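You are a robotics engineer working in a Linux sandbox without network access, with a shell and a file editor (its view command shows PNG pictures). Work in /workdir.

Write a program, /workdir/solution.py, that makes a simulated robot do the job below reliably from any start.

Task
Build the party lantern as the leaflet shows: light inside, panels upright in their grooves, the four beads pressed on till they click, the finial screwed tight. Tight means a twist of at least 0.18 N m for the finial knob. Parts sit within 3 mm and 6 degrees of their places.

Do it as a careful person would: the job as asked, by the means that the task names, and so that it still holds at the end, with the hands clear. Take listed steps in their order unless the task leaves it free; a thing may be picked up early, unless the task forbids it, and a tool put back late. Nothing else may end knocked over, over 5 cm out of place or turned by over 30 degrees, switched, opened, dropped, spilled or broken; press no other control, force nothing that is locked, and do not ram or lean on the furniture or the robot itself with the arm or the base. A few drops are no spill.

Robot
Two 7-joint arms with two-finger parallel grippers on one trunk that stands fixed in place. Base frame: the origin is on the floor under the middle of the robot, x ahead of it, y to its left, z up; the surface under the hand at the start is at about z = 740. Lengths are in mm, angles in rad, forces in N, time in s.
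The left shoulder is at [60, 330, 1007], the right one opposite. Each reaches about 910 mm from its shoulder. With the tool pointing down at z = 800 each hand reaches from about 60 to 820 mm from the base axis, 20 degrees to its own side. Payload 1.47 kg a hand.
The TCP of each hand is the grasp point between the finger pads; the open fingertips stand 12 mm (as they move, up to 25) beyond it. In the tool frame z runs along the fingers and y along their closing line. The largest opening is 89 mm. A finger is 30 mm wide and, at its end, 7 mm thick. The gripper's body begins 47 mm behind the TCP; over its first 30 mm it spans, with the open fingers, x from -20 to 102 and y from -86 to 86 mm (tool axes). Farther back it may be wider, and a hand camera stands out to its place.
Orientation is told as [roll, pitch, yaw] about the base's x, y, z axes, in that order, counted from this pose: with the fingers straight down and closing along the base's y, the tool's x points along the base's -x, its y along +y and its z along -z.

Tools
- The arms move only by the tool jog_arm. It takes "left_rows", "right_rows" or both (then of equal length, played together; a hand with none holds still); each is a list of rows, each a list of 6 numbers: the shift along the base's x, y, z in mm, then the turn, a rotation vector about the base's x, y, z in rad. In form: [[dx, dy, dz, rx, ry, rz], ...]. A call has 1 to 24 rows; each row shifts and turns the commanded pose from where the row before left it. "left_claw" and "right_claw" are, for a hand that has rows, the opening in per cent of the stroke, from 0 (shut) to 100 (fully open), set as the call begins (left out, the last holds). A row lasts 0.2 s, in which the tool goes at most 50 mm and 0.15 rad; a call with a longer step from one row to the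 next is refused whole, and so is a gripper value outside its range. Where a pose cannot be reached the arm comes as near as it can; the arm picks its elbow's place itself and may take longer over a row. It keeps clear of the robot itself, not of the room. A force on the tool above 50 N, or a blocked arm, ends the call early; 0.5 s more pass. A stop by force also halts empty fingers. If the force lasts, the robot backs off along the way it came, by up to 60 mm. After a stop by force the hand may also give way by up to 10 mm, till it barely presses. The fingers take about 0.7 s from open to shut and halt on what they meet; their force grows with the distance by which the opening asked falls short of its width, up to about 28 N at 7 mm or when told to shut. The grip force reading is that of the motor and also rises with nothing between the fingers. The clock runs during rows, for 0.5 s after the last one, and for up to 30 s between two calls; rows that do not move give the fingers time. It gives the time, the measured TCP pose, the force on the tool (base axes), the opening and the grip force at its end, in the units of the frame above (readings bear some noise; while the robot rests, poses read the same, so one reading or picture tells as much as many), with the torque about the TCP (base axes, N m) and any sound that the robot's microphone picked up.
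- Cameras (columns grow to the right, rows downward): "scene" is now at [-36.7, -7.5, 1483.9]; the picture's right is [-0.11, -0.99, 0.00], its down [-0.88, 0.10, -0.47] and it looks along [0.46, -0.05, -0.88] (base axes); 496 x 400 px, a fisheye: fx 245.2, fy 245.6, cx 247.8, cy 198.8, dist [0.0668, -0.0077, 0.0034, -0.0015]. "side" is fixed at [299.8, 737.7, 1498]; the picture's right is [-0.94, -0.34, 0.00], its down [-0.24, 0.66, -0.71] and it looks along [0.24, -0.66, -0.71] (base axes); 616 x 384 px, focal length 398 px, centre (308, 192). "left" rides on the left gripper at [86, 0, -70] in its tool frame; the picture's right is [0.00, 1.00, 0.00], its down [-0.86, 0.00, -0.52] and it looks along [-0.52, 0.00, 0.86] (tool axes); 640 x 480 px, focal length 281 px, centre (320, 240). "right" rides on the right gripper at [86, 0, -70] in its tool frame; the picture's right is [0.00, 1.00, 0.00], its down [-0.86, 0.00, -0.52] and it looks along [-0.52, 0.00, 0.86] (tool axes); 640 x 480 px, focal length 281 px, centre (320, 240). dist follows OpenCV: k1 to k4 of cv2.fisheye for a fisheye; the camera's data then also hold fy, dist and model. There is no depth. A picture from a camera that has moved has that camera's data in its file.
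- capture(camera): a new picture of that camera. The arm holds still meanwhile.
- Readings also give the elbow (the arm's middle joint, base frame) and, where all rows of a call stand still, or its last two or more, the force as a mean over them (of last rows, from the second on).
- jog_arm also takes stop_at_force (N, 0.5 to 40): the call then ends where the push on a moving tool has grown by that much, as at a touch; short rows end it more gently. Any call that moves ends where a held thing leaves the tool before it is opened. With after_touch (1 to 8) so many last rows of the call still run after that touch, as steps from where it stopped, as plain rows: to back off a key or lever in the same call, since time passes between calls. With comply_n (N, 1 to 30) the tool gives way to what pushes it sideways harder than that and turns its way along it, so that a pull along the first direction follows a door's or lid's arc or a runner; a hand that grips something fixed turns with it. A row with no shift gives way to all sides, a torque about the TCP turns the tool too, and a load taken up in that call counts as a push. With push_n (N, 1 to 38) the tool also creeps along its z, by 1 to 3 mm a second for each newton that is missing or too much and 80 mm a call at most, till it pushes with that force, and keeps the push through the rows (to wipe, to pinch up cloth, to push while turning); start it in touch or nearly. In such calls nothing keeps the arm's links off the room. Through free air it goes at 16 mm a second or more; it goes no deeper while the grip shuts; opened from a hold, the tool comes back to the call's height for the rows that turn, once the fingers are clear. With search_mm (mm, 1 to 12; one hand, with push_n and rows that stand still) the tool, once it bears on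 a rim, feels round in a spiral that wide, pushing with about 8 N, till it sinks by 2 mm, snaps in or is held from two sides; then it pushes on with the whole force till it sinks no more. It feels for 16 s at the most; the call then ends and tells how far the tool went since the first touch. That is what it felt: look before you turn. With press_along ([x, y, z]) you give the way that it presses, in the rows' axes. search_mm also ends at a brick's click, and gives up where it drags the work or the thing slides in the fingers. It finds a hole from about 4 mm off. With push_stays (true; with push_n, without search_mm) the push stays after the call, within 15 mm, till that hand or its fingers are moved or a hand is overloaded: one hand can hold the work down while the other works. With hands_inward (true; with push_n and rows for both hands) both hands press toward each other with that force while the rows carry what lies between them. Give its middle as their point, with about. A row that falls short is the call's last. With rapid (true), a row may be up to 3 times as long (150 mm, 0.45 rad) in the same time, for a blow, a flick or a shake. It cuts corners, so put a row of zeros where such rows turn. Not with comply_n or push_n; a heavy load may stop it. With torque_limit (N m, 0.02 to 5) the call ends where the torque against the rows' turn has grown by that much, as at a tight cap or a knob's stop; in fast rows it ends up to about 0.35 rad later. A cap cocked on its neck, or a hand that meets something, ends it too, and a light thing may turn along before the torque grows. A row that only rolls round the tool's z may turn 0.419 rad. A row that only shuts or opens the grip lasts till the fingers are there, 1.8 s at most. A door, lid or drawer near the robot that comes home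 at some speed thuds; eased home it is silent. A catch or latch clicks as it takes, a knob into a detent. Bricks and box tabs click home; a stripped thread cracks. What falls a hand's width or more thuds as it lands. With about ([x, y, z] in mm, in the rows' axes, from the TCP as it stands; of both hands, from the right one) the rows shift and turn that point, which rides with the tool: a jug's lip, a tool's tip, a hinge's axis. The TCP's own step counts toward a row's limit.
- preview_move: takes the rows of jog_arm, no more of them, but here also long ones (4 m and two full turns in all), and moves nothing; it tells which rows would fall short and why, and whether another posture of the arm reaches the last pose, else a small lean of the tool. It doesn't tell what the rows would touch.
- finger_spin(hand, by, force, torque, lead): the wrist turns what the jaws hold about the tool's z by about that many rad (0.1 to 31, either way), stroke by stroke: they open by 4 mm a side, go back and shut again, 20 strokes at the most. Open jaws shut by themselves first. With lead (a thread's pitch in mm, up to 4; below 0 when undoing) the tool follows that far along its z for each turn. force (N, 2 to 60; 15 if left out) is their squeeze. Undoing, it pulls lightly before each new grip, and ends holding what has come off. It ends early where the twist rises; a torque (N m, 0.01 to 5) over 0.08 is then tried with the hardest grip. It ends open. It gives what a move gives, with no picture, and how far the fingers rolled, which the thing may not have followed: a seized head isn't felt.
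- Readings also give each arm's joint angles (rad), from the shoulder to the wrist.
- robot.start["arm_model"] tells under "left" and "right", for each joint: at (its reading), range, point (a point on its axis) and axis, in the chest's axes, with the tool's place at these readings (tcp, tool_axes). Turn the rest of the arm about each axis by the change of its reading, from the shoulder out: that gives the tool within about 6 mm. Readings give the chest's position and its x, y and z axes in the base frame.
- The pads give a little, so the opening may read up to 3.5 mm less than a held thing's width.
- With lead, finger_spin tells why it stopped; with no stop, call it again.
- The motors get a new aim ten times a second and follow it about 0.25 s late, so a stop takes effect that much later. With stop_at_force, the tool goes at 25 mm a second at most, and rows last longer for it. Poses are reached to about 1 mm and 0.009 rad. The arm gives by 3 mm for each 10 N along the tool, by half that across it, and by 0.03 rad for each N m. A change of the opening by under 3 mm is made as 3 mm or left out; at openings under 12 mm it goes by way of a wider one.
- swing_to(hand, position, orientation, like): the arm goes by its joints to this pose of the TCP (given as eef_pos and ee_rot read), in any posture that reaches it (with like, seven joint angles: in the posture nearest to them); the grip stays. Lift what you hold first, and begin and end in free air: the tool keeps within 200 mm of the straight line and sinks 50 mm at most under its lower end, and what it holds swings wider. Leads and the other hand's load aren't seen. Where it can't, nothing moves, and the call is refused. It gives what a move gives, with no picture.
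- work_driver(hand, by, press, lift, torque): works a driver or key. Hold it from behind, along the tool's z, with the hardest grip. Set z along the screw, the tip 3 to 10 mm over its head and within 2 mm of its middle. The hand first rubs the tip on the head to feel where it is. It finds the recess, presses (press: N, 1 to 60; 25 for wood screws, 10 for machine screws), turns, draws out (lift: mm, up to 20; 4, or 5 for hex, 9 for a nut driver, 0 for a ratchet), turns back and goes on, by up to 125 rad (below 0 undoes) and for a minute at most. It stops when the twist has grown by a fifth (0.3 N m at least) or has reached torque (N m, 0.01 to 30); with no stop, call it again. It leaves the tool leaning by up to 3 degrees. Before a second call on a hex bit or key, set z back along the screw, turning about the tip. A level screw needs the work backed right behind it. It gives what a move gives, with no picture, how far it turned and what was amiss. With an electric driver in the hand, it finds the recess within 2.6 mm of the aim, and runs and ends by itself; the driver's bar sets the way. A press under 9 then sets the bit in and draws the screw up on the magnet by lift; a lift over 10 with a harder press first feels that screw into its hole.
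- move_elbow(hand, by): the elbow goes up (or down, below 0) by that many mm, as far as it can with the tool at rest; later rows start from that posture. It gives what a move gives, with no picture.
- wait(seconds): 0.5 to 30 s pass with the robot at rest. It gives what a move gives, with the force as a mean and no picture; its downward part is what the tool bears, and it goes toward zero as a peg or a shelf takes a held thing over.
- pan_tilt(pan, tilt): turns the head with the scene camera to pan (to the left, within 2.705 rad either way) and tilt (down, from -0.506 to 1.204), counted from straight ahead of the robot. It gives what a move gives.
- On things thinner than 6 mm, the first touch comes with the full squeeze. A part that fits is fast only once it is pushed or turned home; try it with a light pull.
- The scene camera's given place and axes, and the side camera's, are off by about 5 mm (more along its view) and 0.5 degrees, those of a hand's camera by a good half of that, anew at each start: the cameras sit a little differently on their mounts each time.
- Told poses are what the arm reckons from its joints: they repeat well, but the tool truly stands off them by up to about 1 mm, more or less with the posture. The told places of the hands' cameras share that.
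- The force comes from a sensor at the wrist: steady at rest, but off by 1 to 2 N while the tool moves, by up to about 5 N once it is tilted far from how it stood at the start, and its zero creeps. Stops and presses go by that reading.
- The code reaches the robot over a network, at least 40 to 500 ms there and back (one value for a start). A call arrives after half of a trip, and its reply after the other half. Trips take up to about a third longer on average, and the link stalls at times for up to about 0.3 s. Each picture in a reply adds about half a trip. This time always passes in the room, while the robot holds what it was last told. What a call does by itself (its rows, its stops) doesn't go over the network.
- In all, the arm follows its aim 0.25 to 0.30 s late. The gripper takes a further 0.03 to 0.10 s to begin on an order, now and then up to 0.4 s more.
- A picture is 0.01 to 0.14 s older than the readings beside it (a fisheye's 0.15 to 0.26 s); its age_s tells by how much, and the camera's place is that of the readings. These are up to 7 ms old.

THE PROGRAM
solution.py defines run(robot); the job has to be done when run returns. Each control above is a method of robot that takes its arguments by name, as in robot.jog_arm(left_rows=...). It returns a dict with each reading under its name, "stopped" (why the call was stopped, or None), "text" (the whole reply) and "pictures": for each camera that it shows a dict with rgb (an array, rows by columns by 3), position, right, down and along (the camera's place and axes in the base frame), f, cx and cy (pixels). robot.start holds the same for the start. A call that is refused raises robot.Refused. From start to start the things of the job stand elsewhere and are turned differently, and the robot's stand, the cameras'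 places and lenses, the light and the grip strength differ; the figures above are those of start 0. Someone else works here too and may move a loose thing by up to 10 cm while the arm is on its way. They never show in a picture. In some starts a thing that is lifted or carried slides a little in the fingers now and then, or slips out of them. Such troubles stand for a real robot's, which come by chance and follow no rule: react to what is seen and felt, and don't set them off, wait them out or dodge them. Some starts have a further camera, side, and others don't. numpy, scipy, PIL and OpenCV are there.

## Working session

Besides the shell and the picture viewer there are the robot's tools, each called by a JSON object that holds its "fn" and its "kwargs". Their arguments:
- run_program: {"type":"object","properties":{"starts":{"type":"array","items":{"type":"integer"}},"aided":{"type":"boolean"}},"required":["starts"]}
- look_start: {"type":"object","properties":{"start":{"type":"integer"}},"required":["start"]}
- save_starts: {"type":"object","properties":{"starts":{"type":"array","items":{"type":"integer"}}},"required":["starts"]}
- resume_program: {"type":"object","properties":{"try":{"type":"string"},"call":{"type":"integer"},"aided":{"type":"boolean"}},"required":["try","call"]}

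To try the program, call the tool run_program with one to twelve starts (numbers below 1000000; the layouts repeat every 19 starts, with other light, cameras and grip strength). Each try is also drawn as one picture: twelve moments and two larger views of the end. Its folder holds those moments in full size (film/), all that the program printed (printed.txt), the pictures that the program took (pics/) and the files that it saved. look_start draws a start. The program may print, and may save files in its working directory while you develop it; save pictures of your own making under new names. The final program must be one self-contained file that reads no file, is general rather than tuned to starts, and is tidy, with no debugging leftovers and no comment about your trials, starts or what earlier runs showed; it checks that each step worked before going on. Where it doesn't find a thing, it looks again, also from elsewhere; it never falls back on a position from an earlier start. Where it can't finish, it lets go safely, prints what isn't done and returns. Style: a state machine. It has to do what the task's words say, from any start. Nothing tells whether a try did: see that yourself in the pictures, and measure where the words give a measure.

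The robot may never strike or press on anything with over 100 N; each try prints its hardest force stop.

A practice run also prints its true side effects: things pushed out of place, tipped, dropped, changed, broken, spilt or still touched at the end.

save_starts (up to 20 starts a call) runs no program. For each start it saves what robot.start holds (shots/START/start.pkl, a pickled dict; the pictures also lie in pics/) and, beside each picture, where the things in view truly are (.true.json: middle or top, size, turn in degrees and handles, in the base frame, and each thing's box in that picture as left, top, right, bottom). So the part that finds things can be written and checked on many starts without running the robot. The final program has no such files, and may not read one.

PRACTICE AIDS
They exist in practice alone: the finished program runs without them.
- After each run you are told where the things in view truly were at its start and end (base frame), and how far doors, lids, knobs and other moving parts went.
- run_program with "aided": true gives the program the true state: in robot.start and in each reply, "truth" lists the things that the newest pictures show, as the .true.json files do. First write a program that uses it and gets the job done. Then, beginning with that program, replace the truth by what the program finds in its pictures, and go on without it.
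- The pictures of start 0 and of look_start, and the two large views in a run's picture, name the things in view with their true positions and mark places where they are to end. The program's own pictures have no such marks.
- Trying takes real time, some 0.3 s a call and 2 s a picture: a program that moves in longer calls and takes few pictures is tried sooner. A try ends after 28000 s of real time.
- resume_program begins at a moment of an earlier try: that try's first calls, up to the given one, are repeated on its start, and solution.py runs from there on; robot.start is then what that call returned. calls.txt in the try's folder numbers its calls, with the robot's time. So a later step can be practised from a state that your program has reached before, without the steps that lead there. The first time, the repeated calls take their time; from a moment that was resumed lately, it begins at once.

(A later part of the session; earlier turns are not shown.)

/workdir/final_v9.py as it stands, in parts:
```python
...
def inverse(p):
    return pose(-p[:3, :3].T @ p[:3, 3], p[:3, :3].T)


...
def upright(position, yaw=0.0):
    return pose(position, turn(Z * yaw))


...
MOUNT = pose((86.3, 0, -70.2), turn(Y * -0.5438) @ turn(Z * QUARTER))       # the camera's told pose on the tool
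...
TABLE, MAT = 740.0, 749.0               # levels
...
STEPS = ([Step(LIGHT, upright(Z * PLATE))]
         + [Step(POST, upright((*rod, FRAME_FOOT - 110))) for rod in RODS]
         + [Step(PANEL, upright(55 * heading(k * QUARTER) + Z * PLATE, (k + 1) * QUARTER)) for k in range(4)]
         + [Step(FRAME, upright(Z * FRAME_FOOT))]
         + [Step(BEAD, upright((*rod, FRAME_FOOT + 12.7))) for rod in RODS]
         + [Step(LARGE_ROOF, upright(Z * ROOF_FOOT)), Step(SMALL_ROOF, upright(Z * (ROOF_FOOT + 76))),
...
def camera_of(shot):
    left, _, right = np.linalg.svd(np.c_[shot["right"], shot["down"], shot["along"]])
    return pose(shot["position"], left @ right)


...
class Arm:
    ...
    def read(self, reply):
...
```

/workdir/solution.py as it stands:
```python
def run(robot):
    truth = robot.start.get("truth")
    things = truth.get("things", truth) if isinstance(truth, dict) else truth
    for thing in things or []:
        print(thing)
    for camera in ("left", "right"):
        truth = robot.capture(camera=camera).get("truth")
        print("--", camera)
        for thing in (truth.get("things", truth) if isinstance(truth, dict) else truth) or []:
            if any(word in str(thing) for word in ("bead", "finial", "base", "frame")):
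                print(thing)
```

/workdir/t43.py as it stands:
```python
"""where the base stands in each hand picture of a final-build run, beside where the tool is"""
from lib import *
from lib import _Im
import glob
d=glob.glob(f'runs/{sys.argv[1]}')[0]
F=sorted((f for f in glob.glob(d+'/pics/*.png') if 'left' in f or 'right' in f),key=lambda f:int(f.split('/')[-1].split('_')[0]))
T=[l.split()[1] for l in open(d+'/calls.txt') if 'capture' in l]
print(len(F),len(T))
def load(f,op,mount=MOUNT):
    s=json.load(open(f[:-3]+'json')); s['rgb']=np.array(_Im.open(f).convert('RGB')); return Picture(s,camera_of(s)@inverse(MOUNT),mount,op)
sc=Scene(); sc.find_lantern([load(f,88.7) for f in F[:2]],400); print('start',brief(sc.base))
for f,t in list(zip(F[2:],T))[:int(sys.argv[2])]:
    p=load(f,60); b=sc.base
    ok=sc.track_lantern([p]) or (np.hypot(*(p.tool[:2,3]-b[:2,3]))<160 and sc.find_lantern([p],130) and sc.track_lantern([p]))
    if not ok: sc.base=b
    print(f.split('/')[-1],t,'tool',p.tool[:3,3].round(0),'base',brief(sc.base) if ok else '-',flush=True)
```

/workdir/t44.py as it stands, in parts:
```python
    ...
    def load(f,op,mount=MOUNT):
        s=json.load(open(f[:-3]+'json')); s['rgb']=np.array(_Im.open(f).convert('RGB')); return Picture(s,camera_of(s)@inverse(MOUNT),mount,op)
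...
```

{"fn": "resume_program", "kwargs": {"try": "026_start110", "call": 367, "aided": true}}

```text
start 110: the program ran to its end; ended at 711 s after 2 calls; force stops 0; side effects: none; picture: runs/028_start110/film.png
truly, at the start (base frame, mm): lantern base middle [583.0, 10.0, 822.0], turned 87.0 degrees; battery light middle [571.0, -362.0, 772.0], turned -70.0 degrees; lantern post middle [465.0, 120.0, 804.0], turned -90.0 degrees; lantern post middle [525.0, 119.0, 804.0], turned -90.0 degrees; lantern post middle [585.0, 119.0, 804.0], turned -90.0 degrees; lantern post middle [645.0, 118.0, 804.0], turned -90.0 degrees; blossom panel middle [464.0, 250.0, 799.0], turned -90.0 degrees; blossom panel middle [524.0, 249.0, 799.0], turned -90.0 degrees; blossom panel middle [584.0, 249.0, 799.0], turned -90.0 degrees; blossom panel middle [644.0, 248.0, 799.0], turned -90.0 degrees; top frame middle [652.0, -208.0, 755.0], turned 172.0 degrees; large roof middle [465.0, -230.0, 804.0], turned -90.0 degrees; small roof middle [678.0, -369.0, 762.0], turned 21.0 degrees; corner bead middle [379.0, 150.0, 750.0], turned -34.0 degrees; corner bead middle [486.0, 322.0, 759.0], turned 2.0 degrees; corner bead middle [475.0, -77.0, 759.0], turned -179.0 degrees
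truly, at the end (base frame, mm): lantern base middle [584.0, 9.0, 822.0], turned 86.0 degrees; battery light middle [584.0, 9.0, 792.0], turned -7.0 degrees; lantern post middle [635.0, -50.0, 816.0], turned -94.0 degrees; lantern post middle [532.0, 68.0, 816.0], turned -94.0 degrees; lantern post middle [525.0, -43.0, 816.0], turned 175.0 degrees; lantern post middle [642.0, 60.0, 816.0], turned -95.0 degrees; blossom panel middle [581.0, -47.0, 819.0], turned -4.0 degrees; blossom panel middle [529.0, 12.0, 819.0], turned 86.0 degrees; blossom panel middle [588.0, 64.0, 819.0], turned -4.0 degrees; blossom panel middle [639.0, 5.0, 819.0], turned 87.0 degrees; top frame middle [584.0, 8.0, 877.0], turned 176.0 degrees; large roof middle [464.0, -231.0, 804.0], turned -90.0 degrees; small roof middle [678.0, -369.0, 762.0], turned 21.0 degrees; corner bead middle [525.0, -42.0, 894.0], turned -15.0 degrees; corner bead middle [642.0, 60.0, 894.0], turned -61.0 degrees; corner bead middle [533.0, 67.0, 894.0], turned 147.0 degrees
entre': [588.0, 64.0, 819.0], 'size': [96.0, 4.0, 101.0], 'yaw': -4.0, 'tilt': 0, 'foot_top_z': [769.0, 870.0]}
{'name': 'blossom panel', 'centre': [639.0, 5.0, 819.0], 'size': [96.0, 4.0, 101.0], 'yaw': 87.0, 'tilt': 0, 'foot_top_z': [769.0, 870.0]}
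{'name': 'top frame', 'centre': [584.0, 8.0, 877.0], 'size': [144.0, 144.0, 12.0], 'yaw': 176.0, 'tilt': 0, 'foot_top_z': [871.0, 883.0]}
{'name': 'large roof', 'centre': [464.0, -231.0, 804.0], 'size': [132.0, 132.0, 110.0], 'yaw': -90.0, 'tilt': 0, 'foot_top_z': [749.0, 859.0]}
{'name': 'small roof', 'centre': [678.0, -369.0, 762.0], 'size': [80.0, 80.0, 26.0], 'yaw': 21.0, 'tilt': 0, 'foot_top_z': [749.0, 775.0]}
{'name': 'corner bead', 'centre': [525.0, -42.0, 894.0], 'size': [18.0, 18.0, 21.0], 'yaw': -15.0, 'tilt': 0, 'foot_top_z': [883.0, 904.0]}
{'name': 'corner bead', 'centre': [642.0, 60.0, 894.0], 'size': [18.0, 18.0, 21.0], 'yaw': -61.0, 'tilt': 0, 'foot_top_z': [883.0, 904.0]}
{'name': 'corner bead', 'centre': [533.0, 67.0, 894.0], 'size': [18.0, 18.0, 21.0], 'yaw': 147.0, 'tilt': 0, 'foot_top_z': [883.0, 904.0]}
-- left
{'name': 'lantern base', 'centre': [584.0, 9.0, 822.0], 'size': [150.0, 150.0, 146.0], 'yaw': 86.0, 'tilt': 0, 'foot_top_z': [749.0, 895.0]}
{'name': 'top frame', 'centre': [584.0, 8.0, 877.0], 'size': [144.0, 144.0, 12.0], 'yaw': 176.0, 'tilt': 0, 'foot_top_z': [871.0, 883.0]}
{'name': 'corner bead', 'centre': [525.0, -42.0, 894.0], 'size': [18.0, 18.0, 21.0], 'yaw': -15.0, 'tilt': 0, 'foot_top_z': [883.0, 904.0]}
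{'name': 'corner bead', 'centre': [642.0, 60.0, 894.0], 'size': [18.0, 18.0, 21.0], 'yaw': -61.0, 'tilt': 0, 'foot_top_z': [883.0, 904.0]}
{'name': 'corner bead', 'centre': [533.0, 67.0, 894.0], 'size': [18.0, 18.0, 21.0], 'yaw': 147.0, 'tilt': 0, 'foot_top_z': [883.0, 904.0]}
-- right
{'name': 'lantern base', 'centre': [584.0, 9.0, 822.0], 'size': [150.0, 150.0, 146.0], 'yaw': 86.0, 'tilt': 0, 'foot_top_z': [749.0, 895.0]}
{'name': 'top frame', 'centre': [584.0, 8.0, 877.0], 'size': [144.0, 144.0, 12.0], 'yaw': 176.0, 'tilt': 0, 'foot_top_z': [871.0, 883.0]}
{'name': 'corner bead', 'centre': [525.0, -42.0, 894.0], 'size': [18.0, 18.0, 21.0], 'yaw': -15.0, 'tilt': 0, 'foot_top_z': [883.0, 904.0]}
{'name': 'corner bead', 'centre': [642.0, 60.0, 894.0], 'size': [18.0, 18.0, 21.0], 'yaw': -61.0, 'tilt': 0, 'foot_top_z': [883.0, 904.0]}
{'name': 'corner bead', 'centre': [533.0, 67.0, 894.0], 'size': [18.0, 18.0, 21.0], 'yaw': 147.0, 'tilt': 0, 'foot_top_z': [883.0, 904.0]}
```

{"fn": "resume_program", "kwargs": {"try": "026_start100", "call": 489, "aided": true}}

```text
start 100: the program ran to its end; ended at 903 s after 2 calls; force stops 0; side effects: none; picture: runs/029_start100/film.png
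truly, at the start (base frame, mm): lantern base middle [440.0, -50.0, 822.0], turned -90.0 degrees; battery light middle [224.0, -388.0, 768.0], turned 93.0 degrees; lantern post middle [310.0, 105.0, 804.0], turned -90.0 degrees; lantern post middle [370.0, 105.0, 804.0], turned -90.0 degrees; lantern post middle [430.0, 105.0, 804.0], turned -90.0 degrees; lantern post middle [490.0, 105.0, 804.0], turned -90.0 degrees; blossom panel middle [309.0, 235.0, 799.0], turned -90.0 degrees; blossom panel middle [369.0, 235.0, 799.0], turned -90.0 degrees; blossom panel middle [429.0, 235.0, 799.0], turned -90.0 degrees; blossom panel middle [489.0, 235.0, 799.0], turned -90.0 degrees; top frame middle [478.0, -235.0, 755.0], turned -90.0 degrees; large roof middle [313.0, -245.0, 804.0], turned -90.0 degrees; small roof middle [699.0, -380.0, 753.0], turned 103.0 degrees; corner bead middle [395.0, 145.0, 759.0], turned 70.0 degrees; corner bead middle [227.0, 234.0, 750.0], turned -151.0 degrees; corner bead middle [266.0, 171.0, 759.0], turned -4.0 degrees
truly, at the end (base frame, mm): lantern base middle [441.0, -52.0, 822.0], turned -88.0 degrees; lantern post middle [498.0, -105.0, 816.0], turned -88.0 degrees; lantern post middle [384.0, 2.0, 816.0], turned -88.0 degrees; lantern post middle [387.0, -108.0, 816.0], turned -88.0 degrees; lantern post middle [494.0, 5.0, 816.0], turned -88.0 degrees; blossom panel middle [443.0, -107.0, 819.0], turned 2.0 degrees; blossom panel middle [386.0, -53.0, 819.0], turned 92.0 degrees; blossom panel middle [439.0, 4.0, 819.0], turned 2.0 degrees; blossom panel middle [497.0, -49.0, 819.0], turned 92.0 degrees; top frame middle [441.0, -51.0, 877.0], turned 2.0 degrees; large roof middle [441.0, -51.0, 930.0], turned -90.0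 degrees; small roof middle [442.0, -51.0, 964.0], turned -179.0 degrees; corner bead middle [494.0, 5.0, 894.0], turned 75.0 degrees; corner bead middle [498.0, -105.0, 894.0], turned 103.0 degrees; corner bead middle [388.0, -108.0, 894.0], turned -30.0 degrees; corner bead middle [384.0, 2.0, 894.0], turned -132.0 degrees
.0, -51.0, 930.0], 'size': [132.0, 132.0, 110.0], 'yaw': -90.0, 'tilt': 0, 'foot_top_z': [875.0, 985.0]}
{'name': 'small roof', 'centre': [442.0, -51.0, 964.0], 'size': [80.0, 80.0, 26.0], 'yaw': -179.0, 'tilt': 0, 'foot_top_z': [951.0, 977.0]}
{'name': 'corner bead', 'centre': [494.0, 5.0, 894.0], 'size': [18.0, 18.0, 21.0], 'yaw': 75.0, 'tilt': 0, 'foot_top_z': [883.0, 904.0]}
{'name': 'corner bead', 'centre': [498.0, -105.0, 894.0], 'size': [18.0, 18.0, 21.0], 'yaw': 103.0, 'tilt': 0, 'foot_top_z': [883.0, 904.0]}
{'name': 'corner bead', 'centre': [388.0, -108.0, 894.0], 'size': [18.0, 18.0, 21.0], 'yaw': -30.0, 'tilt': 0, 'foot_top_z': [883.0, 904.0]}
{'name': 'corner bead', 'centre': [384.0, 2.0, 894.0], 'size': [18.0, 18.0, 21.0], 'yaw': -132.0, 'tilt': 0, 'foot_top_z': [883.0, 904.0]}
-- left
{'name': 'lantern base', 'centre': [441.0, -52.0, 822.0], 'size': [150.0, 150.0, 146.0], 'yaw': -88.0, 'tilt': 0, 'foot_top_z': [749.0, 895.0]}
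{'name': 'top frame', 'centre': [441.0, -51.0, 877.0], 'size': [144.0, 144.0, 12.0], 'yaw': 2.0, 'tilt': 0, 'foot_top_z': [871.0, 883.0]}
{'name': 'corner bead', 'centre': [494.0, 5.0, 894.0], 'size': [18.0, 18.0, 21.0], 'yaw': 75.0, 'tilt': 0, 'foot_top_z': [883.0, 904.0]}
{'name': 'corner bead', 'centre': [498.0, -105.0, 894.0], 'size': [18.0, 18.0, 21.0], 'yaw': 103.0, 'tilt': 0, 'foot_top_z': [883.0, 904.0]}
{'name': 'corner bead', 'centre': [388.0, -108.0, 894.0], 'size': [18.0, 18.0, 21.0], 'yaw': -30.0, 'tilt': 0, 'foot_top_z': [883.0, 904.0]}
{'name': 'corner bead', 'centre': [384.0, 2.0, 894.0], 'size': [18.0, 18.0, 21.0], 'yaw': -132.0, 'tilt': 0, 'foot_top_z': [883.0, 904.0]}
-- right
{'name': 'lantern base', 'centre': [441.0, -52.0, 822.0], 'size': [150.0, 150.0, 146.0], 'yaw': -88.0, 'tilt': 0, 'foot_top_z': [749.0, 895.0]}
{'name': 'top frame', 'centre': [441.0, -51.0, 877.0], 'size': [144.0, 144.0, 12.0], 'yaw': 2.0, 'tilt': 0, 'foot_top_z': [871.0, 883.0]}
{'name': 'corner bead', 'centre': [494.0, 5.0, 894.0], 'size': [18.0, 18.0, 21.0], 'yaw': 75.0, 'tilt': 0, 'foot_top_z': [883.0, 904.0]}
{'name': 'corner bead', 'centre': [498.0, -105.0, 894.0], 'size': [18.0, 18.0, 21.0], 'yaw': 103.0, 'tilt': 0, 'foot_top_z': [883.0, 904.0]}
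{'name': 'corner bead', 'centre': [388.0, -108.0, 894.0], 'size': [18.0, 18.0, 21.0], 'yaw': -30.0, 'tilt': 0, 'foot_top_z': [883.0, 904.0]}
{'name': 'corner bead', 'centre': [384.0, 2.0, 894.0], 'size': [18.0, 18.0, 21.0], 'yaw': -132.0, 'tilt': 0, 'foot_top_z': [883.0, 904.0]}
```

```bash
cd /workdir; cp final_v9.py solution.py; md5sum solution.py final_v9.py runs/026_start111/solution.py; python -c "import ast;ast.parse(open('solution.py').read())" && echo parses
python - <<'EOF'
from lib import *
from lib import _Im
f='runs/026_start110/pics/412_right.png'
s=json.load(open(f[:-3]+'json')); tool=camera_of(s)@inverse(MOUNT); print('tool',tool[:3,3].round(0))
for yaw in (86,176,-94,-4):
    b=upright((584,9,MAT),math.radians(yaw)); rel=(inverse(b)@tool)[:2,3]
    if np.hypot(*(rel-(52,-56)))<12:
        print('yaw',yaw,[(b@st.place)[:2,3].round(0).tolist() for st in STEPS[10:14]])
EOF
```

```text
fa9de15afda537f32c92ff490ddb5eb3  solution.py
fa9de15afda537f32c92ff490ddb5eb3  final_v9.py
fa9de15afda537f32c92ff490ddb5eb3  runs/026_start111/solution.py
parses
tool [631. -52. 984.]
yaw -4 [[643.0, 60.0], [533.0, 68.0], [525.0, -42.0], [635.0, -50.0]]
```

```bash
cd /workdir; timeout 300 python t43.py 026_start105 20; sed -n 24,48p runs/026_start105/calls.txt | tr '\n' ';'; echo; md5sum solution.py
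```

```text
127 125
start (639.2,-0.3,749.0 y-0.5 t0.0)
005_left.png 11.2 tool [645.  32. 943.] base (635.0,-3.3,748.2 y0.1 t0.1)
008_left.png 15.0 tool [663.  -3. 944.] base (635.3,4.3,748.8 y0.1 t0.3)
010_left.png 19.0 tool [627. -32. 944.] base (643.1,3.7,748.8 y0.0 t0.3)
013_left.png 22.5 tool [576. 158. 962.] base (641.2,5.1,748.0 y-0.1 t0.3)
015_left.png 24.8 tool [593. 341. 963.] base -
021_right.png 36.0 tool [614.  23. 943.] base (638.4,1.5,750.8 y-0.5 t0.2)
023_right.png 39.8 tool [654.  22. 943.] base (640.5,1.4,750.6 y-0.4 t0.1)
026_right.png 43.8 tool [660. -24. 944.] base (640.5,-1.1,750.7 y-0.4 t0.1)
028_right.png 47.7 tool [ 598. -236.  963.] base (641.7,-0.8,750.1 y-0.3 t0.0)
031_right.png 49.9 tool [ 587. -420.  963.] base (642.5,0.8,749.3 y-0.2 t0.0)
037_left.png 89.2 tool [583.  55. 945.] base (641.7,5.8,748.6 y0.1 t0.3)
046_left.png 100.1 tool [557.  80. 954.] base (616.8,30.6,748.5 y1.0 t0.3)
053_right.png 111.6 tool [ 490. -346.  839.] base (619.0,29.6,749.0 y1.4 t0.0)
057_right.png 116.1 tool [ 490. -345.  782.] base -
062_right.png 120.4 tool [ 490. -345.  839.] base (619.5,29.1,748.9 y1.3 t0.0)
065_right.png 125.7 tool [612.  26. 936.] base (616.4,25.7,751.2 y0.5 t0.0)
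072_right.png 137.3 tool [614.  26. 856.] base (616.3,25.5,751.2 y0.5 t0.1)
081_left.png 151.5 tool [689. 158. 904.] base (609.9,28.5,747.5 y0.9 t0.3)
085_left.png 155.9 tool [690. 155. 849.] base (610.3,28.3,747.6 y1.0 t0.2)
090_left.png 160.8 tool [689. 156. 903.] base (610.0,28.7,747.5 y1.0 t0.3)
24 49.9 s capture;25 83.4 s jog_arm;26 84.8 s swing_to;27 89.0 s jog_arm;28 89.2 s capture;29 90.3 s jog_arm;30 93.2 s jog_arm;31 94.2 s jog_arm;32 97.0 s jog_arm;33 98.0 s jog_arm;34 99.9 s jog_arm;35 100.1 s capture;36 106.7 s jog_arm;37 107.6 s swing_to;38 107.7 s preview_move;39 108.1 s preview_move;40 111.4 s jog_arm;41 111.6 s capture;42 112.6 s jog_arm;43 115.9 s jog_arm;44 116.1 s capture;45 117.5 s jog_arm;46 119.3 s jog_arm;47 120.2 s jog_arm;48 120.4 s capture;
fa9de15afda537f32c92ff490ddb5eb3  solution.py
```

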